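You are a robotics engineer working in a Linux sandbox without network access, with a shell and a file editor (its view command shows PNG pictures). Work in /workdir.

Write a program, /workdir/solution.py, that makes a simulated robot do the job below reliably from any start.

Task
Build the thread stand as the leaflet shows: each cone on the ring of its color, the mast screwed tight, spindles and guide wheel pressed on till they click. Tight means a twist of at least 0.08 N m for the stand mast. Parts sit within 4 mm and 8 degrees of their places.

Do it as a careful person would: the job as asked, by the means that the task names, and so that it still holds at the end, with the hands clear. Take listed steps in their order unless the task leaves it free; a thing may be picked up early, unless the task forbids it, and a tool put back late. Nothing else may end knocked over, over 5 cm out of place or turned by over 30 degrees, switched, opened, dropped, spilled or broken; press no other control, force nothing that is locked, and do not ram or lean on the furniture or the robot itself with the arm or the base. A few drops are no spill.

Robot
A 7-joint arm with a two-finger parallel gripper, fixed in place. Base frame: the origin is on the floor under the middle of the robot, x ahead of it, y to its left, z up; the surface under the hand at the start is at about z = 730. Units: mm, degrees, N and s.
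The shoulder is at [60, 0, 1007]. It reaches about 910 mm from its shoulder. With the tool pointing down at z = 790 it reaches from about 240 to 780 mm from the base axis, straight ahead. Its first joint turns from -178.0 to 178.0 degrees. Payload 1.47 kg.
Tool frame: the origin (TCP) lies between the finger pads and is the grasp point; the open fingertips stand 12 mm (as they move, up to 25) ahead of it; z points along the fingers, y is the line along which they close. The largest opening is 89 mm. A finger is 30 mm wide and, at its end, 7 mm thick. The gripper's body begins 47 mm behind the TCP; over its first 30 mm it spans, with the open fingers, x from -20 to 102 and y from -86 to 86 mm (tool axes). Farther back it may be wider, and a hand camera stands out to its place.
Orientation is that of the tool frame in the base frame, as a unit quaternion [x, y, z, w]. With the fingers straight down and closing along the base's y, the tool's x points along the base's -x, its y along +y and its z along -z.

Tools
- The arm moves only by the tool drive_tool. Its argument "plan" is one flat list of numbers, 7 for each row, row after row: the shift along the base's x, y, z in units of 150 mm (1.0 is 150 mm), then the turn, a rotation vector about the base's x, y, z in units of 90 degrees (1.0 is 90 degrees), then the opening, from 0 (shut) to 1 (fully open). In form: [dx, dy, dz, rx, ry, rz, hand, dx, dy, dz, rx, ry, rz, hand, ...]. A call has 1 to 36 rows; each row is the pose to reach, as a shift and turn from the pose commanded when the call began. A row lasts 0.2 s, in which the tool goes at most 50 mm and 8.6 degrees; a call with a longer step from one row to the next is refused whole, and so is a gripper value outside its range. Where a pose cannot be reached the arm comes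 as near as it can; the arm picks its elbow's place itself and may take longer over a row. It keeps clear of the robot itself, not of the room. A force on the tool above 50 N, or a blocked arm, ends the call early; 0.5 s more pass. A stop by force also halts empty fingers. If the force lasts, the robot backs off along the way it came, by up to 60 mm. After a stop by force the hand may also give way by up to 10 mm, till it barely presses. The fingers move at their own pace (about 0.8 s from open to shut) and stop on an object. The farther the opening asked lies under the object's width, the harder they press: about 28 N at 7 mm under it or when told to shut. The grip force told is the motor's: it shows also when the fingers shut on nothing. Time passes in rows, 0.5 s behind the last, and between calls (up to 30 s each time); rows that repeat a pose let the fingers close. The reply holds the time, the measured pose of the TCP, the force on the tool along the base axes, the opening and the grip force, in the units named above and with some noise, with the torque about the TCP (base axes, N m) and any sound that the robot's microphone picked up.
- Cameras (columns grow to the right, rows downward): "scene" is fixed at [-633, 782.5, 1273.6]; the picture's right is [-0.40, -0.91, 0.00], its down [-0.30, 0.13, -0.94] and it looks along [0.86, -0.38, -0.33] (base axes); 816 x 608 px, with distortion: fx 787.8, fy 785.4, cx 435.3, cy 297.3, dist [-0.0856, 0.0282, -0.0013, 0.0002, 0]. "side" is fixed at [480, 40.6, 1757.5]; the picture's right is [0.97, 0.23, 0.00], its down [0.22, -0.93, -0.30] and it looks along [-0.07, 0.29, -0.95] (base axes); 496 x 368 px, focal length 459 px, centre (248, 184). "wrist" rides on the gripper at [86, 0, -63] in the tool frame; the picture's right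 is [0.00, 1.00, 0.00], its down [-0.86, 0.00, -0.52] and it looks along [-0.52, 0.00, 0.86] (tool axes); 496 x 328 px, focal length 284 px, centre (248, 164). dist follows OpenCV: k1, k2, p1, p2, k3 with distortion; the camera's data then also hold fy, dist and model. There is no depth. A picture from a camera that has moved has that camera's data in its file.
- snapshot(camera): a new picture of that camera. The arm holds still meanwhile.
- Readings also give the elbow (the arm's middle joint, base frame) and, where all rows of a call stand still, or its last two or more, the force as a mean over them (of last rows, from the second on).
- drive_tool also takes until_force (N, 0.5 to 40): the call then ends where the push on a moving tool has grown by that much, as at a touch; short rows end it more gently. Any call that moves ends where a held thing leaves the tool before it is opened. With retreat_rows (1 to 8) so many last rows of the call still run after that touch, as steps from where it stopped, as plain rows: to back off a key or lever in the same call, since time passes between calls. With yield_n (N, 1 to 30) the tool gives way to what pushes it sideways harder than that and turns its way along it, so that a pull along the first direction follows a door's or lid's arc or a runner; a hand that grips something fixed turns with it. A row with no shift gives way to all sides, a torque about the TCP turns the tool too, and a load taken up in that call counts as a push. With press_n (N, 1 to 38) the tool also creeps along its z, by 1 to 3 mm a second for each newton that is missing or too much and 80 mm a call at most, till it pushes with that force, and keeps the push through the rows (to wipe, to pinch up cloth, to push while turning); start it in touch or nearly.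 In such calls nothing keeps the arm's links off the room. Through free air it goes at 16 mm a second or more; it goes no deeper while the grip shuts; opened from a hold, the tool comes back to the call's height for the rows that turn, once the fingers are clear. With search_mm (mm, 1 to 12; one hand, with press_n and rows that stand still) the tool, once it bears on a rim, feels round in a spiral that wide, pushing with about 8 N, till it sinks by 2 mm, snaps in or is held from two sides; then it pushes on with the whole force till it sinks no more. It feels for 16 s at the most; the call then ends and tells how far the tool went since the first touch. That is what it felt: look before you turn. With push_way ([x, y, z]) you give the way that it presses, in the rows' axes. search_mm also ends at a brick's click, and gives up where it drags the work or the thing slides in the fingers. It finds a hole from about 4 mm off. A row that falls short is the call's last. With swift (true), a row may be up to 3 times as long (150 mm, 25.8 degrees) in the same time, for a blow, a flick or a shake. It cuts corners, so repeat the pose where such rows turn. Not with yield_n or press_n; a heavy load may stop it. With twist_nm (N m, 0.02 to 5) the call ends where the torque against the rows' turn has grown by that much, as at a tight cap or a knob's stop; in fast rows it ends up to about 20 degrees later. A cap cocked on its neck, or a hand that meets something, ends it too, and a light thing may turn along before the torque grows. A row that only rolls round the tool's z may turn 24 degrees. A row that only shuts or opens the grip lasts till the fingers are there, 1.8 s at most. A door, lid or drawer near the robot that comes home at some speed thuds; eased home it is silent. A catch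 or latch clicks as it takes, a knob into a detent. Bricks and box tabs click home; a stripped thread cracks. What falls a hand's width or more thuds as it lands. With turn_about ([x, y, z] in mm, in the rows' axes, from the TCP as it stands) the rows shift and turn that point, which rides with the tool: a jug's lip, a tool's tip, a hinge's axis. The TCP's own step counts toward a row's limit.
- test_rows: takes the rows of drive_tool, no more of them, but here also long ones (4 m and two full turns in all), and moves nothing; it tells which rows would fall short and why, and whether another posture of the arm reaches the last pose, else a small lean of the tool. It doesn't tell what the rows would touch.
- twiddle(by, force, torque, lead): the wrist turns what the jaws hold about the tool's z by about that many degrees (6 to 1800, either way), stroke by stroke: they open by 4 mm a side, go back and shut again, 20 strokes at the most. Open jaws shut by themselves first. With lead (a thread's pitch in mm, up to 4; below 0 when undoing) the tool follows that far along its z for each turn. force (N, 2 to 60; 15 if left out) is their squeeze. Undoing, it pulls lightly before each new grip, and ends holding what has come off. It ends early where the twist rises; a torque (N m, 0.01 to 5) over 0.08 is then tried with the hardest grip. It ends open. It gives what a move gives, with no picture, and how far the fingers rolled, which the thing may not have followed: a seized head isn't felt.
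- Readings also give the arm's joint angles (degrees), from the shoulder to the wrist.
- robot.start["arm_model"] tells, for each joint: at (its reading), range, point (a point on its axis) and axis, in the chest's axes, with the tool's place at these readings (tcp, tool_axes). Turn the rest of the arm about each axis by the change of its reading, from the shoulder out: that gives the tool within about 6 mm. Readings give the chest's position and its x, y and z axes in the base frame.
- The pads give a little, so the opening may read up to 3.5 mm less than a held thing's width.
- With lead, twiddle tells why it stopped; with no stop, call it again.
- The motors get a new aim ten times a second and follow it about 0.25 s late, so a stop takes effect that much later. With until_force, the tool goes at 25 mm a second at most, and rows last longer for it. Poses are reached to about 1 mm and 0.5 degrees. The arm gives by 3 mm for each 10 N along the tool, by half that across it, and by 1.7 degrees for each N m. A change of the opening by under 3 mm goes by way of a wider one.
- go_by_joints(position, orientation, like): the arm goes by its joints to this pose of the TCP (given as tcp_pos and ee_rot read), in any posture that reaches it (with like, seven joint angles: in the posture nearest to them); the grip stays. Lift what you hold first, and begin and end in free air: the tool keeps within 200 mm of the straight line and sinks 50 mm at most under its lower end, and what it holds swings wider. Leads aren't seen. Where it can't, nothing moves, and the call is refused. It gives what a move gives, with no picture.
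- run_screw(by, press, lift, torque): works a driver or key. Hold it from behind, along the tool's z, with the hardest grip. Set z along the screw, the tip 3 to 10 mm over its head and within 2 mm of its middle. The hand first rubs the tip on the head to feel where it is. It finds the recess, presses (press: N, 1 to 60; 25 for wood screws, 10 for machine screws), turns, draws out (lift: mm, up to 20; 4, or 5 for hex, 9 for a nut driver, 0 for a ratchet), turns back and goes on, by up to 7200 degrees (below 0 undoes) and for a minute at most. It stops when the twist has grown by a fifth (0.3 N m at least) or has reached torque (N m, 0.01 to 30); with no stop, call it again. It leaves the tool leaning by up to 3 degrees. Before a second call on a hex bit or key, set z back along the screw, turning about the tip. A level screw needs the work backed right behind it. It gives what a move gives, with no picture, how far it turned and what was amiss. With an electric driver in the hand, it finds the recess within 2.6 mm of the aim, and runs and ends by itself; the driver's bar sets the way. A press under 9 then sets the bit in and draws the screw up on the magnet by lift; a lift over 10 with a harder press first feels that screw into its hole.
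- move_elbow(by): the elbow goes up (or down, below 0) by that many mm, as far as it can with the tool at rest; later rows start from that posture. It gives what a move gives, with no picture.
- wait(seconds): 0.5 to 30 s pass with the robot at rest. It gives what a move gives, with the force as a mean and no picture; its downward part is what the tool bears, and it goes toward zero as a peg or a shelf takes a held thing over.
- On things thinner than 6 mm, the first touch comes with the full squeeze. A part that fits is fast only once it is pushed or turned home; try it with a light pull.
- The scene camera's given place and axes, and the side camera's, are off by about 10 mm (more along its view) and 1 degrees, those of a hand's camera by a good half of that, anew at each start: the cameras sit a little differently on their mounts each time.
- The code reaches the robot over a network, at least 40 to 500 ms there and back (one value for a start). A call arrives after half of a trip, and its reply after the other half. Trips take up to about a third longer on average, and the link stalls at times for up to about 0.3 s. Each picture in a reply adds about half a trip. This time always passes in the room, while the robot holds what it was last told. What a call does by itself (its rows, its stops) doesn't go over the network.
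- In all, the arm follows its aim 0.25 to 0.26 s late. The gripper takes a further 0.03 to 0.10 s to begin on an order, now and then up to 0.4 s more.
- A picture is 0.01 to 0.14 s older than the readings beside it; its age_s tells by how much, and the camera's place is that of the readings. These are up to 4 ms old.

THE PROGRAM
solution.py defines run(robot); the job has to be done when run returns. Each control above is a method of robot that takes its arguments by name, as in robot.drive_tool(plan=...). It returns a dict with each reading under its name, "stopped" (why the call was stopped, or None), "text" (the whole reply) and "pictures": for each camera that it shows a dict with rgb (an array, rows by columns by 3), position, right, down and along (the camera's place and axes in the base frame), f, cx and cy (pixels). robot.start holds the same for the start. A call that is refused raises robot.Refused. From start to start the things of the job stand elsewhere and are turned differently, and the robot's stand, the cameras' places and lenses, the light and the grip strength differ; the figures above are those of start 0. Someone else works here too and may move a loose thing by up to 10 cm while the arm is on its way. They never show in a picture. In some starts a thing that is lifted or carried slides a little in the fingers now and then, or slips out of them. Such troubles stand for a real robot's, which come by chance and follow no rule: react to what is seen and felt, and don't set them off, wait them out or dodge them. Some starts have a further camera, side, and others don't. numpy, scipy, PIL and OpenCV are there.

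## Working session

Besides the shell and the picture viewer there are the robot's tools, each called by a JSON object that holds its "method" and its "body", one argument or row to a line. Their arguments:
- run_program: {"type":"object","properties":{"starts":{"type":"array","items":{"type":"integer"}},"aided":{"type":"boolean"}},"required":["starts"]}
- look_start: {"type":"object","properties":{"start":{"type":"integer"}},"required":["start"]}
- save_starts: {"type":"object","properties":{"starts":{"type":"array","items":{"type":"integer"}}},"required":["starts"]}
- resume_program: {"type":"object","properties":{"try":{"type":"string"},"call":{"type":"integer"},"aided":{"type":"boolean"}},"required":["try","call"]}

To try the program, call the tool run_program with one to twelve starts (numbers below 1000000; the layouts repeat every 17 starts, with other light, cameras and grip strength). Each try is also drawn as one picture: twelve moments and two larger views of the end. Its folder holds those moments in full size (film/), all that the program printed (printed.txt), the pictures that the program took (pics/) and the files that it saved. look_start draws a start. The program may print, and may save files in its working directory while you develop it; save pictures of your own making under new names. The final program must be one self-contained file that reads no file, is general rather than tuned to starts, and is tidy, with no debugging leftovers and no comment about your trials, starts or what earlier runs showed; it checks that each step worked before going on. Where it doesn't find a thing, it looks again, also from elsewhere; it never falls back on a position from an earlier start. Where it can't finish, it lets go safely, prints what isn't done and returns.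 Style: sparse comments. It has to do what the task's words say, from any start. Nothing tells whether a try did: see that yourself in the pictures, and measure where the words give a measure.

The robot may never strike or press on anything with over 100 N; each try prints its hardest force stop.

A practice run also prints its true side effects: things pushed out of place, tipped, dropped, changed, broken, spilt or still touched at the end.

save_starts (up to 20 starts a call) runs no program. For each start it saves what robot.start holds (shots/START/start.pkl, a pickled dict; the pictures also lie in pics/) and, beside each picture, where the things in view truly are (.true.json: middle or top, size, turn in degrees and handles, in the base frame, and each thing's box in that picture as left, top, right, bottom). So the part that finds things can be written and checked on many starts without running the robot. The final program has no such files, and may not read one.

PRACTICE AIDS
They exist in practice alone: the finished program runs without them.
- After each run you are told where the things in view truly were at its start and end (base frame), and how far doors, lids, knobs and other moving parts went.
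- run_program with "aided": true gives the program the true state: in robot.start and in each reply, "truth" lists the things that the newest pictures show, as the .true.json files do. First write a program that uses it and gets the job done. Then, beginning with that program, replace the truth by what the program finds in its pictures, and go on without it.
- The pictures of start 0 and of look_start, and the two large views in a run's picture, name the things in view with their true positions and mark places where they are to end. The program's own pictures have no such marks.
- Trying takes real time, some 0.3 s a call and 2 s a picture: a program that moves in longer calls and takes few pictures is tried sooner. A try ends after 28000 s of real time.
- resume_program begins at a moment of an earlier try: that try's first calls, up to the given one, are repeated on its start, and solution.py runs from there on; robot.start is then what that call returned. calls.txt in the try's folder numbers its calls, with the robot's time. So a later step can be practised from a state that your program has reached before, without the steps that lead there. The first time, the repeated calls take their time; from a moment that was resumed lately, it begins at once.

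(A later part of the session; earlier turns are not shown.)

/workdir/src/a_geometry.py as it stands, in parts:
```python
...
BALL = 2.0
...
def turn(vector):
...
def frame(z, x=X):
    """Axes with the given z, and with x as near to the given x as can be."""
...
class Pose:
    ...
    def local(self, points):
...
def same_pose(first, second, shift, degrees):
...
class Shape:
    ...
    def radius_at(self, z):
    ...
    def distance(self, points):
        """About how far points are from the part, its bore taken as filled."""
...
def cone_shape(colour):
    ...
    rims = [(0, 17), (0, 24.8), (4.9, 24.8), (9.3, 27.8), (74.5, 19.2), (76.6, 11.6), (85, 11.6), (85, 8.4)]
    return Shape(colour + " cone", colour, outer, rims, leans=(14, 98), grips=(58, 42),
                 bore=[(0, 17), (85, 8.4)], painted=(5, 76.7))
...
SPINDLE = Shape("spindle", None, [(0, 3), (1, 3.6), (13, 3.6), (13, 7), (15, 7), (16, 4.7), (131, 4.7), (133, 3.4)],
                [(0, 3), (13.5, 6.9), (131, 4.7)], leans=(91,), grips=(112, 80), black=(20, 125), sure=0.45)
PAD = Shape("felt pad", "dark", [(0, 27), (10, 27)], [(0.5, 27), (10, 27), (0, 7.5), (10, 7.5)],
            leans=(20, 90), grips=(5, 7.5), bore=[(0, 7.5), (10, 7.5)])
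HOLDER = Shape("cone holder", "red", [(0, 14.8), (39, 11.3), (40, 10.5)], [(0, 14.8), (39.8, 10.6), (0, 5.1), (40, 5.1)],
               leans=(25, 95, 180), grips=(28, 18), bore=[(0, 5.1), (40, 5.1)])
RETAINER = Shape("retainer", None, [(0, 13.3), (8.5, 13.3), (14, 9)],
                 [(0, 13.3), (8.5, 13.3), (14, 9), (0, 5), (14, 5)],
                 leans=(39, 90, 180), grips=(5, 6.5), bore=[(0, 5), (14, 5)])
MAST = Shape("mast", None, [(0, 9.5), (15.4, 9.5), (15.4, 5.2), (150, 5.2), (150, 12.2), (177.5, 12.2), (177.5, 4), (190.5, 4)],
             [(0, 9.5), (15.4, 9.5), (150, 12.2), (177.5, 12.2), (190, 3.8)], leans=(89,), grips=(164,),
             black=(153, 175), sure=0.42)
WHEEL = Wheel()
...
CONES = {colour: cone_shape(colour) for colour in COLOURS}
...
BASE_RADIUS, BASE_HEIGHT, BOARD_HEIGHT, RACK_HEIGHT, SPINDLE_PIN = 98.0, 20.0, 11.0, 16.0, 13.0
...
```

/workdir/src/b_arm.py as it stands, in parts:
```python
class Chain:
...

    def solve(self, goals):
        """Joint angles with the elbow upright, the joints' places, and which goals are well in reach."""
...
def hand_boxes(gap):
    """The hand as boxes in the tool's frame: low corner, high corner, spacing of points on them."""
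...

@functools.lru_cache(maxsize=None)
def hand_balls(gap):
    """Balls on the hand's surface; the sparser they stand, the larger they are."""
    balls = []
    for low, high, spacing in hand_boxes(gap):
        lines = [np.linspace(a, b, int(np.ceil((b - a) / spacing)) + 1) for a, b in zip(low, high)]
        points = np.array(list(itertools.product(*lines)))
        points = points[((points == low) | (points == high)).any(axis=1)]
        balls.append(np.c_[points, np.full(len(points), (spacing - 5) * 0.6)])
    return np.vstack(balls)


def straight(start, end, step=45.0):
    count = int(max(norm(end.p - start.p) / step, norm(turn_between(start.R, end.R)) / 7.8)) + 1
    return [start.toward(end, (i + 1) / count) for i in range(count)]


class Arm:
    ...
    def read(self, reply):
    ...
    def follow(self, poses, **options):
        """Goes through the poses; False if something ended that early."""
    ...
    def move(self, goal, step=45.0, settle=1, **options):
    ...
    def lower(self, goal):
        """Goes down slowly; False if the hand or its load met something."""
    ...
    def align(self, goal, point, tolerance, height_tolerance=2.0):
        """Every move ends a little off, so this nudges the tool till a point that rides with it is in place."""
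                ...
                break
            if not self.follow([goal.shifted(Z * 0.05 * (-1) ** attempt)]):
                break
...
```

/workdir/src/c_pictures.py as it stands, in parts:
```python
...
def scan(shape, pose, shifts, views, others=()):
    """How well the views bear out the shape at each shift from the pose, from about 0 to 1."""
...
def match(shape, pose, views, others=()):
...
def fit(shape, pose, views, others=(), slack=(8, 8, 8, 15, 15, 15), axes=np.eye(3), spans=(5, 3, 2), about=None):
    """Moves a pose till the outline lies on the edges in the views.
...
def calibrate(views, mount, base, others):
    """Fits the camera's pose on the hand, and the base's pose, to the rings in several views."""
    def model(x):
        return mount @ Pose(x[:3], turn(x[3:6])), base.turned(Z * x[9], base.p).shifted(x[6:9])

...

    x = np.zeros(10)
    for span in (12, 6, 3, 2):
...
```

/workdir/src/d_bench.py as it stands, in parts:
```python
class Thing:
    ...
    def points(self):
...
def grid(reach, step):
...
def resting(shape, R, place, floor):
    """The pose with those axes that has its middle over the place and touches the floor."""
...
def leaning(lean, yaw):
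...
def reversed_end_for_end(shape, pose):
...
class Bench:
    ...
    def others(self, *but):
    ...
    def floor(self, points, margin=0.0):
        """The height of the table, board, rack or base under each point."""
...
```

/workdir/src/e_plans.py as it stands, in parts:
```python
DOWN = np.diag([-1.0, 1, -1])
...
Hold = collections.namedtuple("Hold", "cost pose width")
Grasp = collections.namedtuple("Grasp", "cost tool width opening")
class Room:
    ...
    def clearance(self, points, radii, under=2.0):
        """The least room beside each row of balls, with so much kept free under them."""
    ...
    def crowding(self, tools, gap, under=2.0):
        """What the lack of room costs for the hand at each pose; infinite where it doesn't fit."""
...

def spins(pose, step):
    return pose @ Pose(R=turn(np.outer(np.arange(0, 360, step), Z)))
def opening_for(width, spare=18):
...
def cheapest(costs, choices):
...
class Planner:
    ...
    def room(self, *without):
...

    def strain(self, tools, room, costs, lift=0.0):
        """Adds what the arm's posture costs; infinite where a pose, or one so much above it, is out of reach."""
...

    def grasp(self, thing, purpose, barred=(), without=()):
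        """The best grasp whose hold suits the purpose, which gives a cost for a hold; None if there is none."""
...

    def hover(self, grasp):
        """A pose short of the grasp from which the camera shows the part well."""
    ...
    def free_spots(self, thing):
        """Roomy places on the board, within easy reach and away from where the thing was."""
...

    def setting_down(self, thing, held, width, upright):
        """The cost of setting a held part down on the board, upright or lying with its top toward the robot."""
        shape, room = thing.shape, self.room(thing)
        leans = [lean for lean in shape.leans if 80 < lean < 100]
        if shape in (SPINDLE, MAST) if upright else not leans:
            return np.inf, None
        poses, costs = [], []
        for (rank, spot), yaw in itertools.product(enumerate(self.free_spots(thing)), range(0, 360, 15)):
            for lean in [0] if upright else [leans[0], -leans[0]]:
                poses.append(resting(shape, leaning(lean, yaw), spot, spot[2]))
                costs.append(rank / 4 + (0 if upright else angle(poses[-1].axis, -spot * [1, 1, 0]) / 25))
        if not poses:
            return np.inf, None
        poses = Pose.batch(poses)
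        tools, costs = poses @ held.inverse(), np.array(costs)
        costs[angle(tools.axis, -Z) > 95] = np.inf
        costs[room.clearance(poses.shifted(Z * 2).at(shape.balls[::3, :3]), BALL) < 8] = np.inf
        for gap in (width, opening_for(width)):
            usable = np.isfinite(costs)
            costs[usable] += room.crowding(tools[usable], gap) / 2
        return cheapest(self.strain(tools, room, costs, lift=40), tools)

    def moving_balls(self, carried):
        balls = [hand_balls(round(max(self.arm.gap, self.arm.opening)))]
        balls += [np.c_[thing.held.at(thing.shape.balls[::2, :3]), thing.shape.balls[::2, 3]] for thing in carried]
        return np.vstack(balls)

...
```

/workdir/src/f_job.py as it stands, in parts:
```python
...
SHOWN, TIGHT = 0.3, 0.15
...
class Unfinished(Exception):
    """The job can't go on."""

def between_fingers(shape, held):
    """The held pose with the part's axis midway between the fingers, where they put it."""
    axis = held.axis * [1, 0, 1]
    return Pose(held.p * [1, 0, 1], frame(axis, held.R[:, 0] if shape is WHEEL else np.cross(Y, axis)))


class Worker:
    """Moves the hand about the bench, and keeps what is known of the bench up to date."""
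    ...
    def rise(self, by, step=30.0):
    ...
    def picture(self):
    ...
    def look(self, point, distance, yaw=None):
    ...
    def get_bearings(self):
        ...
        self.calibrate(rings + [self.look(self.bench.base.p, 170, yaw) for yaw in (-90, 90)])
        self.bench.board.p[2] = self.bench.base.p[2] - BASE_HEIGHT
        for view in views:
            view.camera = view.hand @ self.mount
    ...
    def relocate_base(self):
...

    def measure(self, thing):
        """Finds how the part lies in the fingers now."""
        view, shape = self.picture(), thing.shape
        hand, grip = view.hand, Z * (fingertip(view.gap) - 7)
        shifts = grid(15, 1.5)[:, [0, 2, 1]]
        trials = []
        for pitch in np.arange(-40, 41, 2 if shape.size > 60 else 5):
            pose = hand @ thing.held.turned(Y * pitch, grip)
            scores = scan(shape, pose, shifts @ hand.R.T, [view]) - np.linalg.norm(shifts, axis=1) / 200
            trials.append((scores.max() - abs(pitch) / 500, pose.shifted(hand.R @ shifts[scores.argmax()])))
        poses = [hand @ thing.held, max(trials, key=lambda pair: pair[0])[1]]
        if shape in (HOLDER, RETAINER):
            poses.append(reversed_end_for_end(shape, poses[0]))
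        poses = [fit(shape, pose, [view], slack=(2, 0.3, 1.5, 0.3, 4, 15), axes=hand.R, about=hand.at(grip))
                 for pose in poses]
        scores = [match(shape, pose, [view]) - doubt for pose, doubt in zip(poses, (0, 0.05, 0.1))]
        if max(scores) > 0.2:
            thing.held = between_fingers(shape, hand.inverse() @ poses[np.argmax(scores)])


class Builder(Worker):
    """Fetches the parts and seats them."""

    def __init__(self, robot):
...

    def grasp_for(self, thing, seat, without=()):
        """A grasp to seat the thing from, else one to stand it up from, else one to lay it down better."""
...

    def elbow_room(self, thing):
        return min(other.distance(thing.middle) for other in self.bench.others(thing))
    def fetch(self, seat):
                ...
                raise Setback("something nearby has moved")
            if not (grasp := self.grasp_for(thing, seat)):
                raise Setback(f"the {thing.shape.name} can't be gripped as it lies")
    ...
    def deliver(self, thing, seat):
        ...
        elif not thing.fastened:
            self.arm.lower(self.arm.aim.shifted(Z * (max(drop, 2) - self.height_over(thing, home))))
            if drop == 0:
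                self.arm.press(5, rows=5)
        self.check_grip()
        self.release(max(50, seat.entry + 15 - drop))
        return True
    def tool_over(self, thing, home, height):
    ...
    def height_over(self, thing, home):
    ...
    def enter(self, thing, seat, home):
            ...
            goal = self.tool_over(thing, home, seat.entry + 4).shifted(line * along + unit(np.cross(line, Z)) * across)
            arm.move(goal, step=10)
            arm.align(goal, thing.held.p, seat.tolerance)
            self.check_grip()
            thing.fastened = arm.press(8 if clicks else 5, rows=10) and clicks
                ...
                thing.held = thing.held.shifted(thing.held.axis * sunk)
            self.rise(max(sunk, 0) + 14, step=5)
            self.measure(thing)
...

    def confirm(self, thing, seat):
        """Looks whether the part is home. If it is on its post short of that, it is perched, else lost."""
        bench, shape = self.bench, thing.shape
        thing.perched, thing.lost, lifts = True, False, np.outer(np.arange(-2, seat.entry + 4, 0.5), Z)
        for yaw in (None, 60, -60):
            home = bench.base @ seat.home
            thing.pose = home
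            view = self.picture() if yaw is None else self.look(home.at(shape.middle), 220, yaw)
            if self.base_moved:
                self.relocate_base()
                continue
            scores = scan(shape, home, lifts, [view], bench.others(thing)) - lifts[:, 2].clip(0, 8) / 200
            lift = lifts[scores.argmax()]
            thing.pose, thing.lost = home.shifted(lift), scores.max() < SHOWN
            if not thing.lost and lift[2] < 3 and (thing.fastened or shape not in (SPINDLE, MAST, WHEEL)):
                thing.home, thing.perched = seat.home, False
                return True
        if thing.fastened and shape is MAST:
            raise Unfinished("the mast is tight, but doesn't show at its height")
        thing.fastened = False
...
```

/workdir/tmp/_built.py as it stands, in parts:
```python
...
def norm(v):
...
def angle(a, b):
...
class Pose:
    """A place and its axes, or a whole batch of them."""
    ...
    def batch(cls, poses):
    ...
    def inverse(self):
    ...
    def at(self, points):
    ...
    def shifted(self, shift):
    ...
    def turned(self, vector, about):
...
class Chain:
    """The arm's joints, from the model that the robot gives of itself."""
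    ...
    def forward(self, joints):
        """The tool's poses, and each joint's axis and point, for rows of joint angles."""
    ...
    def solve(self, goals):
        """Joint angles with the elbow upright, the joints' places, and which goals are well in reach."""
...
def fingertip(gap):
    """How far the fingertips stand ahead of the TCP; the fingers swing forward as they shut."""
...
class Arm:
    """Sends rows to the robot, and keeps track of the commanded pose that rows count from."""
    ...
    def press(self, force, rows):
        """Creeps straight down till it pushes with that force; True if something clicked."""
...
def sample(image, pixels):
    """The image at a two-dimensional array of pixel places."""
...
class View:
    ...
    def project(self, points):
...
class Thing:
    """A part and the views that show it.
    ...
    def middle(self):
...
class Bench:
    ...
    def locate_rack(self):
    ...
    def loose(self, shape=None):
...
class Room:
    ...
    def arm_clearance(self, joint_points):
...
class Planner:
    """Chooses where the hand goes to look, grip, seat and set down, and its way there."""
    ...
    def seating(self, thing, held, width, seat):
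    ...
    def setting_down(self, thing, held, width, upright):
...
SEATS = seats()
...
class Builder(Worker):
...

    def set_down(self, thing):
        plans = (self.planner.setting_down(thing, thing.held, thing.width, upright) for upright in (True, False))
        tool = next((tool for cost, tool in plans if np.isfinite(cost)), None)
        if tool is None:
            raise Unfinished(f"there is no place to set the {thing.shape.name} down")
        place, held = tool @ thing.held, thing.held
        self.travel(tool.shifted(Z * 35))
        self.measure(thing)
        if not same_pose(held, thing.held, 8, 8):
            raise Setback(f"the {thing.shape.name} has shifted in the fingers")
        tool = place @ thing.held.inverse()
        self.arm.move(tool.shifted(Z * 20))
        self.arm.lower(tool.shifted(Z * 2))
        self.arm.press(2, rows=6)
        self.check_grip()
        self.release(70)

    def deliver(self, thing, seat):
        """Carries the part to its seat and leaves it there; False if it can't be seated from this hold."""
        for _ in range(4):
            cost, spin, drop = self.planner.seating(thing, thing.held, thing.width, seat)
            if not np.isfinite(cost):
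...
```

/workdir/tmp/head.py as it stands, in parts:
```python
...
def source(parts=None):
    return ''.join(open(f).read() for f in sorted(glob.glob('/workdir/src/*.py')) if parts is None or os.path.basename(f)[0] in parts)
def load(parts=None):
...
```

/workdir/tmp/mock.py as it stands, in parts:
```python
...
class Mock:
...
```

```bash
cd /workdir/tmp && cat > t3.py <<'E'
from rp import *
# centre line of the fingers (tool y) in the pictures, from the outer edges of the fingertips
def centre(v):
    tip=S.fingertip(v.gap);ys=np.arange(-v.gap/2-13,v.gap/2+13.01,.05);out=[]
    for z in(tip-2,tip-4,tip-6):
        P=v.hand.at(np.c_[np.full(len(ys),14.),ys,np.full(len(ys),z)]);g=S.sample(v.rgb,v.project(P)[None])[0].mean(1);d=S.gaussian_filter1d(g,4,order=1)
        l=abs(ys+v.gap/2+7)<4;r=abs(ys-v.gap/2-7)<4;out.append((ys[l][d[l].argmin()],ys[r][d[r].argmax()]))
    return np.median(out,0)
for st in(0,1,4,5):
    r=Run('011_start%d'%st);row=[]
    for n in list(range(2,10))+list(range(16,30)):
        if r.gap[n]<30: c=centre(r.view(n));row.append('%d:%.0f/%.1f'%(n,r.gap[n],c.mean()))
    print(st,' '.join(row))
E
python3 t3.py
```

```text
0 2:0/-0.8 3:0/-0.7 4:0/-0.8 5:0/-0.8 6:0/0.7 7:0/-0.8 8:0/-0.8 9:0/-0.8 16:27/-0.8 17:10/-0.7 18:24/-0.6 19:28/-0.8 20:10/-0.7 21:24/-0.7 22:28/-0.7 23:10/-0.7 24:24/-0.7
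1 2:0/1.4 3:0/1.4 4:0/1.4 5:0/1.4 6:0/1.4 7:0/1.4 8:0/1.4 9:0/1.4 16:27/0.4 17:10/1.4 18:10/1.4 19:10/1.4 20:24/1.4 21:28/1.4 22:10/1.4 23:24/1.4 24:28/1.4 25:10/1.4 26:24/1.3
4 2:0/-0.9 3:0/-0.9 4:0/-0.9 5:0/-0.9 6:0/-0.9 7:0/-0.9 8:0/-0.9 9:0/-0.9 16:27/2.0 17:10/-0.4 18:10/-0.5 19:10/0.3 20:10/0.0 21:24/-0.8 22:28/-1.0 23:10/-0.8 24:24/-0.8 25:27/-0.9 26:10/-0.9 27:24/-0.8
5 2:0/-0.3 3:0/-0.3 4:0/-0.3 5:0/-0.3 6:0/-0.3 7:0/-0.3 8:0/-0.3 9:0/-0.3 16:0/-0.3 17:0/-0.3 18:0/-0.3 19:0/-0.3 20:0/-0.3 21:0/-0.3 22:0/-0.3 23:0/-0.3 24:0/-0.3 25:27/-1.3 26:10/-0.3 27:24/-1.3 28:28/-0.3 29:10/1.5
```

```bash
cd /workdir/tmp && tail -n +34 /tmp/mock_all.txt; cat > t_plan.py <<'E'
from data import *
import head,time,types
S=head.load();Z=S.Z;Pose=S.Pose;SH={s.name:s for s in S.SEARCH_ORDER}
LAY=pickle.load(open('/workdir/tmp/layouts.pkl','rb'))
def setup(lay,seed):
    rng=np.random.default_rng(seed);L=LAY[lay];b=S.Builder.__new__(S.Builder)
    b.arm=S.Arm(types.SimpleNamespace(start={**start(lay),'stopped':None,'text':''}));b.arm.joints=np.array([0,0,0,90,0,90,0.]);b.barred=[];b.carried=[];b.set_bench(Pose(*L['base']),-99);B=b.bench;B.leaflet=Pose(*L['leaflet'])
    for n,p,R in L['things']:
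        P=Pose(p,R)
        if seed:
            if 3<P.tilt<80: P=P.turned(rng.normal(0,1.5,3),P.at(SH[n].middle)).shifted(Z*rng.normal(0,.5))
            P=P.shifted(np.r_[rng.normal(0,.8,2),0])
        B.things.append(S.Thing(SH[n],P))
    B.locate_rack()
    if seed: B.board=B.board.shifted(np.r_[rng.normal(0,1,2),0])
    return b
def walk(lay,seed,verbose=False):
    b=setup(lay,seed);out=[];t0=time.time()
    for i,seat in enumerate(S.SEATS):
        for go in range(5):
            try: th,g=b.choose(seat)
            except S.Unfinished:
                th=b.bench.loose(seat.shape)[0];out.append('FAIL %s %s tilt %d'%(seat.shape.name,th.middle.round(),th.pose.tilt));break
            held=g.tool.inverse()@th.pose;tilt=S.angle(g.tool.axis,-Z)
            if th.shape is seat.shape and np.isfinite(b.planner.seating(th,held,g.width,seat)[0]):
                if g.cost>9 or verbose: out.append('%s c%.0f t%d l%d'%(th.shape.name,g.cost,tilt,S.angle(held.axis,-Z)))
                break
            for up in(True,False):
                c,tool=b.planner.setting_down(th,held,g.width,up)
                if np.isfinite(c): break
            out.append('%s:%s c%.0f t%d'%('stand' if up else 'lay',th.shape.name,g.cost,tilt));th.pose=tool@held
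        th.home=seat.home;th.pose=b.bench.base@seat.home
    print(lay,seed,'%ds'%(time.time()-t0),' | '.join(out),flush=True)
if __name__=='__main__':
    for lay in map(int,sys.argv[2:] or range(17)):
        for seed in map(int,sys.argv[1].split(',')): walk(lay,seed)
E
export OMP_NUM_THREADS=1 OPENBLAS_NUM_THREADS=1; timeout 570 python3 t_plan.py 1
```

```text
=== layout 10 seated 4 in order True sim 152s calls 73 pics 27 real 144s
--- layout 11
=== layout 11 seated 17 in order True sim 594s calls 260 pics 70 real 119s
--- layout 12
   [mock 271s] set down cone holder 95 fall -0.2
=== layout 12 seated 17 in order True sim 658s calls 287 pics 74 real 149s
--- layout 13
Trying again: there is no clear way for the hand.
Trying again: there is no clear way for the hand.
Trying again: there is no clear way for the hand.
Trying again: there is no clear way for the hand.
Trying again: there is no clear way for the hand.
Trying again: there is no clear way for the hand.
Trying again: there is no clear way for the hand.
Trying again: there is no clear way for the hand.
Trying again: there is no clear way for the hand.
Trying again: there is no clear way for the hand.
Trying again: there is no clear way for the hand.
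Trying again: there is no clear way for the hand.
Not finished: a step kept failing. Still to be fitted: blue cone, green cone, gold cone, retainer, retainer, retainer, mast, guide wheel.
   [mock 319s] set down blue cone 98 fall -0.1
=== layout 13 seated 9 in order True sim 323s calls 168 pics 44 real 129s
--- layout 14
0 1 17s retainer c9 t29 l29
1 1 22s retainer c10 t29 l29
2 1 24s felt pad c16 t59 l75
3 1 45s FAIL blue cone [441. 744. 753.] tilt 98 | retainer c10 t29 l29 | FAIL retainer [679. 367. 748.] tilt 0
4 1 21s cone holder c17 t4 l89
5 1 45s cone holder c17 t15 l89 | blue cone c12 t47 l59 | retainer c11 t11 l45 | FAIL retainer [ 318. -150.  737.] tilt 180
6 1 90s stand:green cone c4 t14 | stand:blue cone c13 t16
7 1 25s green cone c13 t27 l75
8 1 50s cone holder c14 t15 l89 | lay:green cone c15 t26 | green cone c12 t27 l75
9 1 21s 
10 1 21s 
11 1 25s cone holder c14 t19 l75
12 1 38s felt pad c10 t29 l29 | lay:cone holder c13 t9 | cone holder c13 t37 l59
13 1 38s stand:blue cone c12 t22
14 1 29s 
15 1 24s blue cone c10 t32 l45 | retainer c17 t30 l75
16 1 18s 
```

```bash
cd /workdir; ps aux | grep -c 'mock.py'; tail -n 8 /tmp/mock_all.txt; git status 2>/dev/null | head -3; cat tmp/mklay.py | head -50; python3 - <<'E'
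import pickle,numpy as np
np.set_printoptions(precision=0,suppress=True,linewidth=200)
L=pickle.load(open('/workdir/tmp/layouts.pkl','rb'))
for k in (3,5,10):
    print(k,'base',L[k]['base'][0],'yaw',np.degrees(np.arctan2(L[k]['base'][1][1,0],L[k]['base'][1][0,0])).round(),'leaflet',L[k]['leaflet'][0])
    print('  ',[(n,np.array(p).round().tolist(),int(np.degrees(np.arccos(R[2,2])))) for n,p,R in L[k]['things'] if n!='spindle'])
E
```

```text
1
--- layout 14
   [mock 607s] RAM
=== layout 14 seated 17 in order True sim 618s calls 269 pics 72 real 110s
--- layout 15
Not finished: the hand can't get at the retainer. Still to be fitted: retainer, mast, guide wheel.
=== layout 15 seated 14 in order True sim 414s calls 214 pics 58 real 125s
--- layout 16
=== layout 16 seated 17 in order True sim 575s calls 238 pics 68 real 96s
import sys;sys.path.insert(0,'/workdir/tmp')
from data import *
import head
S=head.load();out={}
NAME={'cone spindle':S.SPINDLE,'felt pad':S.PAD,'cone holder':S.HOLDER,'cone retainer':S.RETAINER,'stand mast':S.MAST,**{c+' thread cone':S.CONES[c] for c in S.COLOURS}}
for s in range(17):
    T=truth(s);m=[t for t in T if t['name']=='stand mast'][0];R=S.turn(S.Z*m['yaw']);W=S.Pose(np.r_[m['centre'][:2],741]-R@[150,70,0],R)
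    B=S.Bench(W@S.Pose([0,0,20],S.turn(S.Z*90)));V=None;L=[]
    if s in runs(): V,b,_=views(S,s);B.locate_fixtures(V)
    for t in T:
        sh=NAME[t['name']];p=np.array(t['centre'])
        if t['tilt']==0: pose=S.Pose(np.r_[p[:2],744 if sh is S.SPINDLE else 741 if t['foot_top_z'][0]>735 else 730])
        else:
            if V: yaw=S.bearing(B.examine(sh,p,V,[]).pose.axis)
            else:
                l=B.board.local(p);e=np.abs(l[:2])-S.BOARD_HALF;k=e.argmax();yaw=S.bearing(B.board.R[:,k]*np.sign(l[k]))
            Rr=S.leaning(t['tilt'],yaw);pose=S.Pose(p-Rr@sh.middle,Rr)
            if t['tilt']>80: pose=S.resting(sh,Rr,p,730)
        L.append((sh.name,pose.p,pose.R))
    w=B.search(S.WHEEL,1,V,W.at([320,0,0]),200)[0].pose if V else W@S.Pose([300,40,0])
    L.append((S.WHEEL.name,w.p,w.R));out[s]=dict(things=L,base=(B.base.p,B.base.R),leaflet=(B.leaflet.p,B.leaflet.R))
pickle.dump(out,open('tmp/layouts.pkl','wb'))
3 base [477. 407. 761.] yaw 45.0 leaflet [601. 516. 735.]
   [('blue cone', [412.0, 712.0, 759.0], 98), ('cone holder', [219.0, 608.0, 741.0], 0), ('cone holder', [176.0, 480.0, 741.0], 0), ('cone holder', [273.0, 479.0, 741.0], 0), ('retainer', [620.0, 299.0, 741.0], 0), ('retainer', [378.0, 266.0, 741.0], 0), ('retainer', [680.0, 367.0, 741.0], 0), ('felt pad', [307.0, 320.0, 737.0], 15), ('felt pad', [296.0, 552.0, 741.0], 0), ('felt pad', [356.0, 493.0, 741.0], 0), ('gold cone', [165.0, 556.0, 741.0], 0), ('green cone', [269.0, 666.0, 741.0], 0), ('mast', [633.0, 350.0, 741.0], 0), ('guide wheel', [778.0, 265.0, 741.0], 0)]
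5 base [525.  50. 761.] yaw 0.0 leaflet [715.   1. 735.]
   [('blue cone', [328.0, 125.0, 759.0], 98), ('cone holder', [484.0, 202.0, 741.0], 0), ('cone holder', [393.0, 301.0, 741.0], 0), ('cone holder', [337.0, -42.0, 745.0], 95), ('retainer', [318.0, -150.0, 744.0], 180), ('retainer', [659.0, -196.0, 739.0], 39), ('retainer', [533.0, -160.0, 741.0], 0), ('felt pad', [669.0, 359.0, 737.0], 15), ('felt pad', [355.0, 374.0, 741.0], 23), ('felt pad', [344.0, 217.0, 738.0], 17), ('gold cone', [574.0, 259.0, 741.0], 0), ('green cone', [539.0, 335.0, 741.0], 0), ('mast', [595.0, -100.0, 741.0], 0), ('guide wheel', [558.0, -316.0, 739.0], 13)]
10 base [477. 407. 761.] yaw 45.0 leaflet [609. 524. 735.]
   [('blue cone', [361.0, 614.0, 741.0], 0), ('cone holder', [149.0, 471.0, 730.0], 0), ('cone holder', [218.0, 567.0, 741.0], 0), ('cone holder', [316.0, 286.0, 730.0], 0), ('retainer', [349.0, 328.0, 741.0], 0), ('retainer', [487.0, 118.0, 730.0], 0), ('retainer', [406.0, 252.0, 741.0], 0), ('felt pad', [231.0, 392.0, 737.0], 15), ('felt pad', [296.0, 552.0, 741.0], 0), ('felt pad', [356.0, 493.0, 741.0], 0), ('gold cone', [401.0, 698.0, 736.0], 13), ('green cone', [306.0, 713.0, 741.0], 0), ('mast', [633.0, 350.0, 741.0], 0), ('guide wheel', [673.0, 217.0, 741.0], 0)]
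```

```bash
cd /workdir/tmp && cat > t4.py <<'E'
from t_plan import *
c=S.Chain(start(0));print(c.limits.tolist());print(np.linalg.norm(np.diff(np.vstack([c.points,c.tool.p]),axis=0),axis=1))
for j4 in(0,10,15,20,25,30,38,50):
    t,a,p=c.forward(np.array([[0,60,0,j4,0,0,0.]]));print(j4,np.linalg.norm(p[0,4:]-c.shoulder,axis=1).round(1),np.linalg.norm(t.p[0]-c.shoulder).round(1))
for x in(740,760,770,780,790):
    q,p,r=c.solve(Pose.batch([Pose([x,0,790],S.DOWN)]));print(x,q[0],r,c.forward(q)[0].p[0])
E
python3 t4.py; grep -h 'TEST\|REFUSED\|reach' ../runs/011_*/trace.txt | cut -c1-330 | head -8
```

```text
[[-175.0, 175.0], [-116.0, 118.0], [-175.0, 175.0], [-3.0, 181.0], [-175.0, 175.0], [-95.0, 178.0], [-175.0, 175.0]]
[  0.  293.   52.5 351.2   0.  123.2 149.8]
0 [636.1 636.1 739.5] 888.2
10 [644.8 644.8 752.9] 900.1
15 [647.4 647.4 757.6] 903.8
20 [648.7 648.7 760.8] 906.0
25 [648.8 648.8 762.8] 906.7
30 [647.7 647.7 763.3] 905.9
38 [643.3 643.3 761.2] 901.4
50 [631.  631.  751.6] 887.4
740 [   0.    53.8    0.    65.6   -0.    60.6 -180. ] [False] [740.  -0. 790.]
760 [   0.    60.     0.    54.4   -0.    65.6 -180. ] [False] [760.  -0. 790.]
770 [   0.    64.1    0.    47.    -0.    68.9 -180. ] [False] [770.  -0. 790.]
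780 [   0.    70.1    0.    36.    -0.    73.9 -180. ] [False] [780.  -0. 790.]
790 [   0.    81.7    0.    14.7   -0.    83.3 -180. ] [False] [784.   -0.  789.7]
```

```bash
cd /workdir && python3 - <<'E'
def sub(p,a,b,n=1):
    s=open(p).read();assert s.count(a)>=1,(p,a[:50]);open(p,'w').write(s.replace(a,b) if n==0 else s.replace(a,b,n))
def between(p,a,b,new):
    s=open(p).read();i=s.index(a);j=s.index(b,i);open(p,'w').write(s[:i]+new+s[j:])
A,B,C,D,E,F=['src/'+x for x in('a_geometry.py','b_arm.py','c_pictures.py','d_bench.py','e_plans.py','f_job.py')]
# calibration at the known height
sub(C,'''    """Fits the camera's pose on the hand, and the base's pose, to the rings in several views."""''','''    """Fits the camera's pose on the hand, and the base's place and turn, to the rings in several views."""''')
sub(C,"base.turned(Z * x[9], base.p).shifted(x[6:9])","base.turned(Z * x[8], base.p).shifted([*x[6:8], 0])")
sub(C,"x = np.zeros(10)","x = np.zeros(9)")
sub(F,"        self.bench.board.p[2] = self.bench.base.p[2] - BASE_HEIGHT\n","")
sub(A,"grips=(58, 42),","grips=(58, 42, 22),")
# holds and grasps
between(E,"@functools.lru_cache(maxsize=None)\ndef holds","def spins",'''@functools.lru_cache(maxsize=None)
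def holds(shape, fine):
    """The ways a part can lie between the fingers, as its pose in the tool's frame, the best first."""
    found, heights = [], np.linspace(0, shape.height, 200)
    depths, asides = ((14, 8, 5, 3, 1.5), (0, 6, -6, 11, -11)) if fine else ((14, 8, 3), (0, 10, -10))
    for lean, (rank, grip), depth, aside in itertools.product(
            range(-150, 151, 5 if fine else 15), enumerate(shape.grips), depths, asides):
        R = turn(Y * lean) @ DOWN
        axis = np.outer(heights - grip, R[:, 2]) + [aside, 0, -depth]
        width = 2 * shape.radius_at(heights[(abs(axis[:, 0]) < 15) & (axis[:, 2] < 0) & (axis[:, 2] > -40)]).max()
        pose = Pose([aside, 0, fingertip(width) - depth] - R[:, 2] * grip, R)
        found.append(Hold(abs(lean) / 15 + 1.5 * (lean != 0) + 0.5 * rank + 3 / depth + abs(aside) / 7, pose, width))
    return sorted(found, key=lambda hold: hold.cost)


''')
between(E,"    def grasp(self","    def hover",'''    def grasp(self, thing, purposes, barred=(), without=(), fine=False):
        """The best grasp for the first purpose that can be served; a purpose gives a cost for a hold."""
        around, whole = self.room(thing, *without), self.room(*without)
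        turns, under = spins(Pose(thing.pose.p, frame(thing.pose.axis, Z)), 15), 1.0 if fine else 2.0

        @functools.lru_cache(maxsize=None)
        def best_with(hold):
            tools = turns @ hold.pose.inverse()
            corners = tools.at(hand_corners(round(hold.width)))
            tools = tools[(corners[..., 2] > self.bench.floor(corners)).all(axis=1) & self.arm.chain.may_reach(tools)]
            costs = around.crowding(tools, hold.width, under)
            tools, costs = tools[np.isfinite(costs)], costs[np.isfinite(costs)]
            if not len(tools):
                return None
            costs[[any(same_pose(tool, other, 6, 8) for other in barred) for tool in tools]] = np.inf
            openings = [opening_for(hold.width, spare) for spare in (18, 10)]
            open_costs = np.array([around.crowding(tools, gap, under) + 0.3 * whole.crowding(tools, gap, under) + extra
                                   for gap, extra in zip(openings, (0, 0.6))])
            costs = self.strain(tools, around, (costs + open_costs.min(axis=0)) / 2, lift=40)
            index = costs.argmin()
            return Grasp(hold.cost + costs[index], tools[index], hold.width, openings[open_costs[:, index].argmin()])

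        for purpose in purposes:
            least, best, failures = np.inf, None, collections.Counter()
            for hold in holds(thing.shape, fine):
                lean = round(hold.pose.axis[0], 3), round(hold.pose.axis[2], 3)
                if hold.cost + 2 < least and failures[lean] < 6 and (grasp := best_with(hold)) and grasp.cost < least:
                    cost = grasp.cost + purpose(hold)
                    failures[lean] += np.isinf(cost)
                    if cost < least:
                        least, best = cost, grasp._replace(cost=cost)
            if best:
                return best
        return None

''')
sub(E,"if shape in (SPINDLE, MAST) if upright else not leans:","if shape is SPINDLE if upright else not leans:")
sub(B,'''@functools.lru_cache(maxsize=None)
def hand_balls''','''@functools.lru_cache(maxsize=None)
def hand_corners(gap):
    return np.array([corner for low, high, _ in hand_boxes(gap) for corner in itertools.product(*zip(low, high))])


@functools.lru_cache(maxsize=None)
def hand_balls''')
sub(B,'''    def solve(self, goals):''','''    def may_reach(self, goals):
        """A quick test that rules out goals for which the wrist would be too far off."""
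        wrist = self.tool.local(self.points[5])
        upper, fore = norm(self.points[3] - self.points[1]), norm(self.points[5] - self.points[3])
        apart = np.linalg.norm(goals.p + goals.axis * wrist[2] - self.shoulder, axis=1)
        return apart < upper + fore + norm(wrist[:2])

    def solve(self, goals):''')
sub(B,'''            if not self.follow([goal.shifted(Z * 0.05 * (-1) ** attempt)]):''','''            if norm(self.force) > 4.5 or not self.follow([goal.shifted(Z * 0.05 * (-1) ** attempt)]):''')
between(F,"    def grasp_for","    def elbow_room",'''    def grasp_for(self, thing, seat, without=(), fine=False):
        """A grasp to seat the thing from, else one to stand it up from, else one to lay it down better."""
        planner = self.planner
        purposes = [lambda hold: planner.setting_down(thing, hold.pose, hold.width, True)[0],
                    lambda hold: planner.setting_down(thing, hold.pose, hold.width, False)[0]]
        if thing.shape is seat.shape:
            purposes.insert(0, lambda hold: planner.seating(thing, hold.pose, hold.width, seat)[0])
        return planner.grasp(thing, purposes, self.barred, without, fine)

    def choose(self, seat):
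        """The part to fetch and its grasp; where none can be gripped, a loose thing that is in the way."""
        bench = self.bench
        things = sorted(bench.loose(seat.shape), key=lambda thing: (not thing.perched, thing.pose.tilt // 10,
                                                                    -self.elbow_room(thing)))
        for fine in (False, True):
            for thing in things:
                if grasp := self.grasp_for(thing, seat, fine=fine):
                    return thing, grasp
            for thing in things:
                near = [other for other in bench.loose() if other.shape not in (SPINDLE, seat.shape)
                        and other.distance(thing.middle) < 200]
                if near and self.grasp_for(thing, seat, near, fine):
                    for other in sorted(near, key=lambda other: other.distance(thing.middle)):
                        if grasp := self.grasp_for(other, seat, fine=fine):
                            return other, grasp
        raise Unfinished(f"the hand can't get at the {seat.shape.name}")

''')
sub(F,"            if not (grasp := self.grasp_for(thing, seat)):","            if not (grasp := self.grasp_for(thing, seat) or self.grasp_for(thing, seat, fine=True)):")
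# in-hand measurement
between(F,"def between_fingers","class Worker",'''def between_fingers(shape, held):
    """The held pose with the part's axis midway between the fingers, where they put it."""
    axis = held.axis * [1, 0, 1]
    return Pose(held.p * [1, 0, 1], frame(axis, held.R[:, 0] if shape is WHEEL else np.cross(Y, axis)))


''')
between(F,"    def measure","class Builder",'''    def measure(self, thing):
        """Finds how the part lies in the fingers now; it is likelier to have slid down than up."""
        view, shape = self.picture(), thing.shape
        hand, grip = view.hand, Z * (fingertip(view.gap) - 7)
        shifts = np.vstack([grid(13.5, 1.5)[:, [0, 2, 1]] + Y * side for side in (-1.2, 0, 1.2)]) @ hand.R.T
        doubts = np.linalg.norm(shifts, axis=1) / 200 + shifts[:, 2].clip(0) / 80
        trials = []
        for pitch in np.arange(-40, 41, 2 if shape.size > 60 else 5):
            pose = hand @ thing.held.turned(Y * pitch, grip)
            scores = scan(shape, pose, shifts, [view]) - doubts
            trials.append((scores.max() - abs(pitch) / 500, pose.shifted(shifts[scores.argmax()])))
        poses = [hand @ thing.held, max(trials, key=lambda pair: pair[0])[1]]
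        if shape in (HOLDER, RETAINER):
            poses.append(reversed_end_for_end(shape, poses[0]))
        poses = [fit(shape, pose, [view], slack=(2, 1.5, 1, 0.4, 4, 15), axes=hand.R, about=hand.at(grip))
                 for pose in poses]
        scores = [match(shape, pose, [view]) - doubt for pose, doubt in zip(poses, (0, 0.05, 0.1))]
        if max(scores) > 0.2:
            held = hand.inverse() @ poses[np.argmax(scores)]
            thing.held = Pose(held.p, between_fingers(shape, held).R)


''')
sub(F,'''            arm.move(goal, step=10)
            arm.align(goal, thing.held.p, seat.tolerance)
''','''            if arm.move(goal, step=6, until_force=4):
                arm.align(goal, thing.held.p, seat.tolerance)
''')
sub(F,"self.rise(max(sunk, 0) + 14, step=5)","self.rise(max(sunk, 0) + 22, step=5)")
sub(F,'''            self.arm.lower(self.arm.aim.shifted(Z * (max(drop, 2) - self.height_over(thing, home))))
            if drop == 0:
''','''            self.arm.lower(self.arm.aim.shifted(Z * (max(drop, 2) - self.height_over(thing, home))))
            if thing.shape in CONES.values():
                self.arm.align(self.tool_over(thing, home, max(drop, 2)), thing.held.p, 0.8)
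            if drop == 0:
''')
between(F,"    def confirm","        if thing.fastened and shape is MAST:",'''    def confirm(self, thing, seat):
        """Looks whether the part is home. If it is on its post short of that, it is perched, else lost."""
        bench, shape, views = self.bench, thing.shape, []
        thing.perched, thing.lost, lifts = True, False, np.outer(np.arange(-2, seat.entry + 4, 0.5), Z)
        for yaw in (None, 60, -60):
            thing.pose = home = bench.base @ seat.home
            views.append(self.picture() if yaw is None else self.look(home.at(shape.middle), 220, yaw))
            if self.base_moved:
                self.relocate_base()
                views, home = views[-1:], bench.base @ seat.home
            scores = scan(shape, home, lifts, views, bench.others(thing)) - lifts[:, 2].clip(0, 8) / 200
            pose = home.shifted(lifts[scores.argmax()])
            if len(views) > 1:
                pose = fit(shape, pose, views, bench.others(thing), slack=(2, 2, 4, 1, 1, 15), spans=(3, 2))
            thing.pose, thing.lost = pose, match(shape, pose, views, bench.others(thing)) < SHOWN
            if not thing.lost and pose.p[2] < home.p[2] + 3 and (thing.fastened or shape not in (SPINDLE, MAST, WHEEL)):
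                thing.home, thing.perched = seat.home, False
                return True
''')
E
cd tmp; export OMP_NUM_THREADS=1 OPENBLAS_NUM_THREADS=1; (timeout 560 python3 t_plan.py 1,2 3 5 15 > /tmp/p1.txt 2>&1 &); timeout 560 python3 t_plan.py 1,2 0 1 10 13 6; sleep 20; cat /tmp/p1.txt
```

```text
0 1 16s retainer c10 t29 l29
0 2 17s retainer c10 t29 l29
1 1 20s retainer c10 t29 l29
1 2 22s retainer c10 t29 l29
10 1 21s 
10 2 18s 
13 1 24s stand:blue cone c12 t22
13 2 24s stand:blue cone c12 t22
6 1 39s stand:green cone c5 t14 | blue cone c19 t47 l59
6 2 37s stand:green cone c5 t14 | blue cone c16 t47 l59
3 1 32s lay:blue cone c18 t39 | blue cone c11 t40 l59 | retainer c10 t29 l29 | stand:mast c1 t0
3 2 30s lay:blue cone c18 t39 | blue cone c11 t40 l59 | retainer c10 t29 l29 | stand:mast c1 t0
5 1 37s cone holder c17 t15 l89 | blue cone c13 t59 l45 | retainer c11 t11 l45 | FAIL retainer [ 318. -150.  737.] tilt 180
5 2 32s cone holder c17 t15 l89 | blue cone c13 t47 l59 | retainer c12 t20 l45 | FAIL retainer [ 318. -150.  737.] tilt 180
15 1 18s blue cone c10 t32 l45 | retainer c17 t30 l75
15 2 25s blue cone c9 t33 l45 | retainer c14 t21 l59
```

```bash
cd /workdir/tmp && cat > t5.py <<'E'
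from t_plan import *
b=setup(5,0);B=b.bench
th=[t for t in B.things if t.pose.tilt>170][0]
for seat in S.SEATS[:14]:
    t=[t for t in B.loose(seat.shape) if t is not th][0];t.home=seat.home;t.pose=B.base@seat.home
print(B.board.local(th.middle))
for L in range(100,141,5):
    def purpose(h): return 0 if abs(S.angle(h.pose.axis,-Z)-L)<1 else np.inf
    H=[h for h in S.holds(S.RETAINER,True) if abs(S.angle(h.pose.axis,-Z)-L)<1]
    old=S.holds;S.holds=lambda s,f:H
    seen=[];g=b.planner.grasp(th,[lambda h:(seen.append(h),100)[1]],fine=True);S.holds=old
    print(L,len(seen),g and (round(g.cost-100,1),g.tool.axis),[round(b.planner.setting_down(th,h.pose,h.width,False)[0],1) for h in seen[:12]])
E
python3 t5.py
```

```text
[ 200. -187.   -4.]
100 0 None []
105 0 None []
110 0 None []
115 0 None []
120 0 None []
125 0 None []
130 8 (np.float64(15.5), array([ 0.2,  0.7, -0.6])) [inf, inf, inf, inf, inf, inf, inf, inf]
135 7 (np.float64(15.8), array([ 0. , -0.7, -0.7])) [inf, inf, inf, inf, inf, inf, inf]
140 14 (np.float64(14.4), array([-0. ,  0.6, -0.8])) [inf, inf, inf, inf, inf, inf, inf, inf, inf, inf, inf, inf]
```

```bash
cd /workdir && cat > tmp/ed.py <<'E'
def sub(p,a,b,n=1):
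    s=open(p).read();assert s.count(a)>=1,(p,a[:50]);open(p,'w').write(s.replace(a,b) if n==0 else s.replace(a,b,n))
def between(p,a,b,new):
    s=open(p).read();i=s.index(a);j=s.index(b,i);open(p,'w').write(s[:i]+new+s[j:])
A,B,C,D,E,F=['/workdir/src/'+x for x in('a_geometry.py','b_arm.py','c_pictures.py','d_bench.py','e_plans.py','f_job.py')]
E
cd tmp; python3 - <<'E'
from ed import *
between(E,"    def setting_down","    def moving_balls",'''    def setting_down(self, thing, held, width, upright):
        """The cost of setting a held part down on the board, upright or lying with its top toward the robot."""
        shape, room = thing.shape, self.room(thing)
        leans = [lean for lean in shape.leans if 80 < lean < 100]
        if shape is SPINDLE if upright else not leans:
            return np.inf, None
        poses, costs = [], []
        for (rank, spot), yaw in itertools.product(enumerate(self.free_spots(thing)), range(0, 360, 15)):
            for lean in [0] if upright else [leans[0], -leans[0]]:
                poses.append(resting(shape, leaning(lean, yaw), spot, spot[2]))
                costs.append(rank / 4 + (0 if upright else angle(poses[-1].axis, -spot * [1, 1, 0]) / 25))
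        if not poses:
            return np.inf, None
        poses, costs = Pose.batch(poses), np.array(costs)
        costs[room.clearance(poses.shifted(Z * 2).at(shape.balls[::3, :3]), BALL) < 8] = np.inf
        for drop in (0, 3, 6):
            tools = poses.shifted(Z * drop) @ held.inverse()
            usable = np.isfinite(costs) & self.may_fit(tools, width)
            if usable.any():
                crowding = room.crowding(tools[usable], width) + room.crowding(tools[usable], opening_for(width))
                cost, tool = cheapest(self.strain(tools[usable], room, costs[usable] + crowding / 2, 40), tools[usable])
                if np.isfinite(cost):
                    return cost + drop, tool
        return np.inf, None

''')
sub(E,'''            corners = tools.at(hand_corners(round(hold.width)))
            tools = tools[(corners[..., 2] > self.bench.floor(corners)).all(axis=1) & self.arm.chain.may_reach(tools)]
''','''            tools = tools[self.may_fit(tools, hold.width)]
''')
sub(E,'''    def strain(self''','''    def may_fit(self, tools, gap):
        """A quick test that rules out poses in which the hand is in the floor or far out of reach."""
        corners = tools.at(hand_corners(round(gap)))
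        return (corners[..., 2] > self.bench.floor(corners)).all(axis=1) & self.arm.chain.may_reach(tools)

    def strain(self''')
sub(A,"leans=(39, 90, 180), grips=(5, 6.5)","leans=(39, 90, 180), grips=(5, 6.5, 3)")
sub(A,"leans=(20, 90), grips=(5, 7.5)","leans=(20, 90), grips=(5, 7.5)")
E
export OMP_NUM_THREADS=1 OPENBLAS_NUM_THREADS=1; python3 t5.py & timeout 560 python3 t_plan.py 1,2,3 5; wait
```

```text
[ 200. -187.   -4.]
100 0 None []
105 0 None []
110 0 None []
115 0 None []
120 0 None []
125 0 None []
130 15 (np.float64(15.5), array([ 0.2,  0.7, -0.6])) [inf, inf, 7.5, inf, inf, 4.5, 7.5, inf, inf, inf, 7.6, inf]
135 14 (np.float64(15.8), array([ 0. , -0.7, -0.7])) [inf, inf, inf, inf, 8.6, inf, inf, inf, inf, inf, inf, 8.6]
140 27 (np.float64(14.4), array([-0. ,  0.6, -0.8])) [inf, inf, inf, inf, inf, inf, inf, 10.7, 10.7, inf, inf, inf]Traceback (most recent call last):
  File "/workdir/tmp/t_plan.py", line 36, in <module>
    for seed in map(int,sys.argv[1].split(',')): walk(lay,seed)
                                                 ~~~~^^^^^^^^^^
  File "/workdir/tmp/t_plan.py", line 31, in walk
    out.append('%s:%s c%.0f t%d'%('stand' if up else 'lay',th.shape.name,g.cost,tilt));th.pose=tool@held
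                                                                                               ~~~~^~~~~
TypeError: unsupported operand type(s) for @: 'NoneType' and 'Pose'
```

```bash
cd /workdir/tmp; python3 - <<'E'
from ed import *
sub(E,"def setting_down(self, thing, held, width, upright):","def setting_down(self, thing, held, width, upright, highest=6):")
sub(E,"for drop in (0, 3, 6):","for drop in range(0, highest + 1, 3):")
between(F,"    def set_down","    def deliver",'''    def set_down(self, thing):
        for highest, upright in itertools.product((9, 30), (True, False)):
            cost, tool = self.planner.setting_down(thing, thing.held, thing.width, upright, highest)
            if np.isfinite(cost):
                break
        else:
            raise Unfinished(f"there is no place to set the {thing.shape.name} down")
        place, held = tool @ thing.held, thing.held
        self.travel(tool.shifted(Z * 35))
        self.measure(thing)
        if not same_pose(held, thing.held, 5, 8):
            raise Setback(f"the {thing.shape.name} has shifted in the fingers")
        if thing.shape.size > 40:
            tool = place @ thing.held.inverse()
        self.arm.move(tool.shifted(Z * 20))
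        self.arm.lower(tool.shifted(Z * 2))
        self.arm.press(2, rows=6)
        self.check_grip()
        self.release(70)

''')
sub('t_plan.py',"held=g.tool.inverse()@th.pose;","held=S.between_fingers(th.shape,g.tool.inverse()@th.pose);")
E
export OMP_NUM_THREADS=1 OPENBLAS_NUM_THREADS=1; (timeout 560 python3 mock.py 13 -v > /tmp/m13.txt 2>&1 &) ; timeout 560 python3 t_plan.py 1,2,3 5; sleep 30; tail -n 22 /tmp/m13.txt
```

```text
5 1 38s cone holder c17 t15 l89 | blue cone c13 t59 l45 | retainer c11 t11 l45 | lay:retainer c21 t49 | retainer c11 t44 l45
5 2 43s cone holder c17 t15 l89 | blue cone c13 t47 l59 | retainer c12 t20 l45 | lay:retainer c21 t49 | retainer c11 t44 l45
5 3 44s cone holder c17 t15 l89 | blue cone c13 t59 l45 | retainer c12 t20 l45 | lay:retainer c21 t49 | retainer c11 t44 l45
   [mock 260s] grip cone holder tilt 0 lean 0
   [mock 274s] seated cone holder fall 31
Trying again: there is no clear way for the hand.
Trying again: there is no clear way for the hand.
Trying again: there is no clear way for the hand.
Trying again: there is no clear way for the hand.
   [mock 306s] grip blue cone tilt 7 lean 90
   [mock 325s] set down blue cone 0 fall -0.1
   [mock 336s] grip blue cone tilt 0 lean 0
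   [mock 351s] seated blue cone fall 4
   [mock 362s] grip green cone tilt 0 lean 0
   [mock 376s] seated green cone fall 4
   [mock 386s] grip gold cone tilt 0 lean 0
   [mock 398s] seated gold cone fall 4
   [mock 411s] grip retainer tilt 0 lean 0
   [mock 425s] seated retainer fall 4
   [mock 434s] grip retainer tilt 0 lean 0
   [mock 447s] seated retainer fall 5
   [mock 456s] grip retainer tilt 0 lean 0
   [mock 469s] seated retainer fall 4
   [mock 480s] grip mast tilt 0 lean 0
   [mock 606s] seated mast fall 0
```

```bash
cd /workdir/tmp; cat > t6.py <<'E'
from mock import *
old=S.Planner.route
def route(s,goal,carried):
    out=old(s,goal,carried)
    if out[0]<3:
        room=s.room(*carried);balls=s.moving_balls(carried)
        print('ROUTE',out[0],m.where(),'from',s.arm.aim.p,s.arm.aim.axis,'to',goal.p,goal.axis,'gap',s.arm.gap,s.arm.opening)
        for e in(s.arm.aim,goal):
            P=Pose.batch([e.shifted(Z*r) for r in range(0,301,20)]);q,pts,ok=s.arm.chain.solve(P);print(ok.astype(int),q[0],q[ok.argmin()]);print(room.clearance(P.at(balls[:,:3]),balls[:,3],12).round(),room.arm_clearance(pts).round())
        sys.exit()
    return out
S.Planner.route=route
m=Mock(13,13);S.run(m)
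E
export OMP_NUM_THREADS=1 OPENBLAS_NUM_THREADS=1; timeout 500 python3 t6.py
```

```text
ROUTE -6.0 pick<fetch<install<persist from [ 26.4 390.2 878.9] [-0.   0.2 -1. ] to [ 14.8 422.5 821.6] [ 0.3  0.3 -0.9] gap 0.0 64.78536455060929
[1 1 1 1 1 1 1 1 1 1 1 1 1 1 1 1] [ 95.  -13.7   0.  150.3  -0.3  33.3   1.2] [ 95.  -13.7   0.  150.3  -0.3  33.3   1.2]
[46. 46. 46. 46. 46. 46. 46. 46. 46. 46. 46. 46. 46. 46. 46. 46.] [26. 25. 25. 24. 25. 24. 25. 25. 25. 25. 25. 25. 25. 25. 24. 25.]
[1 1 1 1 1 1 1 1 1 1 1 1 1 1 1 1] [101.    2.1   0.  144.7 -44.9  28.6  98.9] [101.    2.1   0.  144.7 -44.9  28.6  98.9]
[6. 6. 6. 6. 6. 6. 6. 6. 6. 6. 6. 6. 6. 6. 6. 6.] [  1.   1.  -3.  -6.  -9. -11. -13. -14. -17. -16. -17. -19. -20. -20. -23. -23.]
```

```bash
cd /workdir; ls shots | tr '\n' ' '; python3 tmp/mont.py /tmp/o.jpg 3 0.6 shots/13/pics/000_scene.png shots/6/pics/000_scene.png shots/7/pics/000_scene.png shots/0/pics/000_scene.png shots/2/pics/000_scene.png shots/1/pics/000_scene.png; python3 - <<'E'
import pickle,numpy as np
for s in range(17):
    d=pickle.load(open(f'/workdir/shots/{s}/start.pkl','rb'));print(s,d['chest position'],d['tcp_pos'],d['pictures']['scene']['position'],list(d['pictures']))
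E
```

```text
0 1 10 11 12 13 14 15 16 2 3 4 5 6 7 8 9 0 [0.0, 0.0, 1006.9] [290.2, 304.1, 1043.2] [-633.   782.5 1273.6] ['scene', 'wrist', 'side']
1 [0.0, 0.1, 1007.0] [418.7, 4.4, 1088.2] [-172.7  995.5 1203. ] ['scene', 'wrist', 'side']
2 [-0.1, 0.2, 1007.0] [380.5, 92.7, 1074.3] [-493.5  309.5 1160.2] ['scene', 'wrist', 'side']
3 [0.0, 0.1, 1006.9] [82.0, 354.2, 1062.9] [-801.3  605.9 1104.4] ['scene', 'wrist', 'side']
4 [0.0, -0.1, 1007.2] [390.9, -28.9, 1116.0] [ -45.1  790.9 1057.1] ['scene', 'wrist', 'side']
5 [0.0, -0.0, 1006.9] [456.3, -245.9, 1115.7] [ -87.2  789.6 1094.1] ['scene', 'wrist', 'side']
6 [0.1, 0.2, 1007.0] [-48.9, 439.2, 1119.3] [-602.7  443.1 1098.8] ['scene', 'wrist', 'side']
7 [-0.0, 0.2, 1007.1] [398.4, -8.8, 1102.0] [-446.5  646.5 1268.8] ['scene', 'wrist', 'side']
8 [0.1, 0.0, 1007.1] [49.2, 393.2, 1118.3] [-500.   453.6 1291.2] ['scene', 'wrist', 'side']
9 [-0.2, 0.0, 1006.8] [-48.2, 454.5, 1020.5] [-623.8  681.6 1075.9] ['scene', 'wrist', 'side']
10 [-0.1, -0.0, 1006.9] [94.2, 378.7, 1058.4] [-420.6  569.7 1187.9] ['scene', 'wrist', 'side']
11 [-0.0, 0.1, 1007.0] [230.2, 275.8, 1059.5] [-498.2  286.4 1115.2] ['scene', 'wrist', 'side']
12 [-0.0, -0.0, 1007.0] [110.3, 423.7, 1026.3] [-807.7  710.2 1154.4] ['scene', 'wrist', 'side']
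13 [0.0, -0.1, 1006.9] [400.2, 323.3, 1063.5] [-447.8  504.9 1209.1] ['scene', 'wrist', 'side']
14 [-0.0, -0.0, 1007.0] [220.5, 410.7, 1094.4] [-556.1  739.  1180.2] ['scene', 'wrist', 'side']
15 [0.1, 0.2, 1007.2] [480.7, 93.3, 1065.7] [-459.4  690.4 1266.8] ['scene', 'wrist', 'side']
16 [0.1, -0.0, 1007.0] [298.4, -342.6, 1024.4] [  54.8  771.2 1109.8] ['scene', 'wrist', 'side']
```

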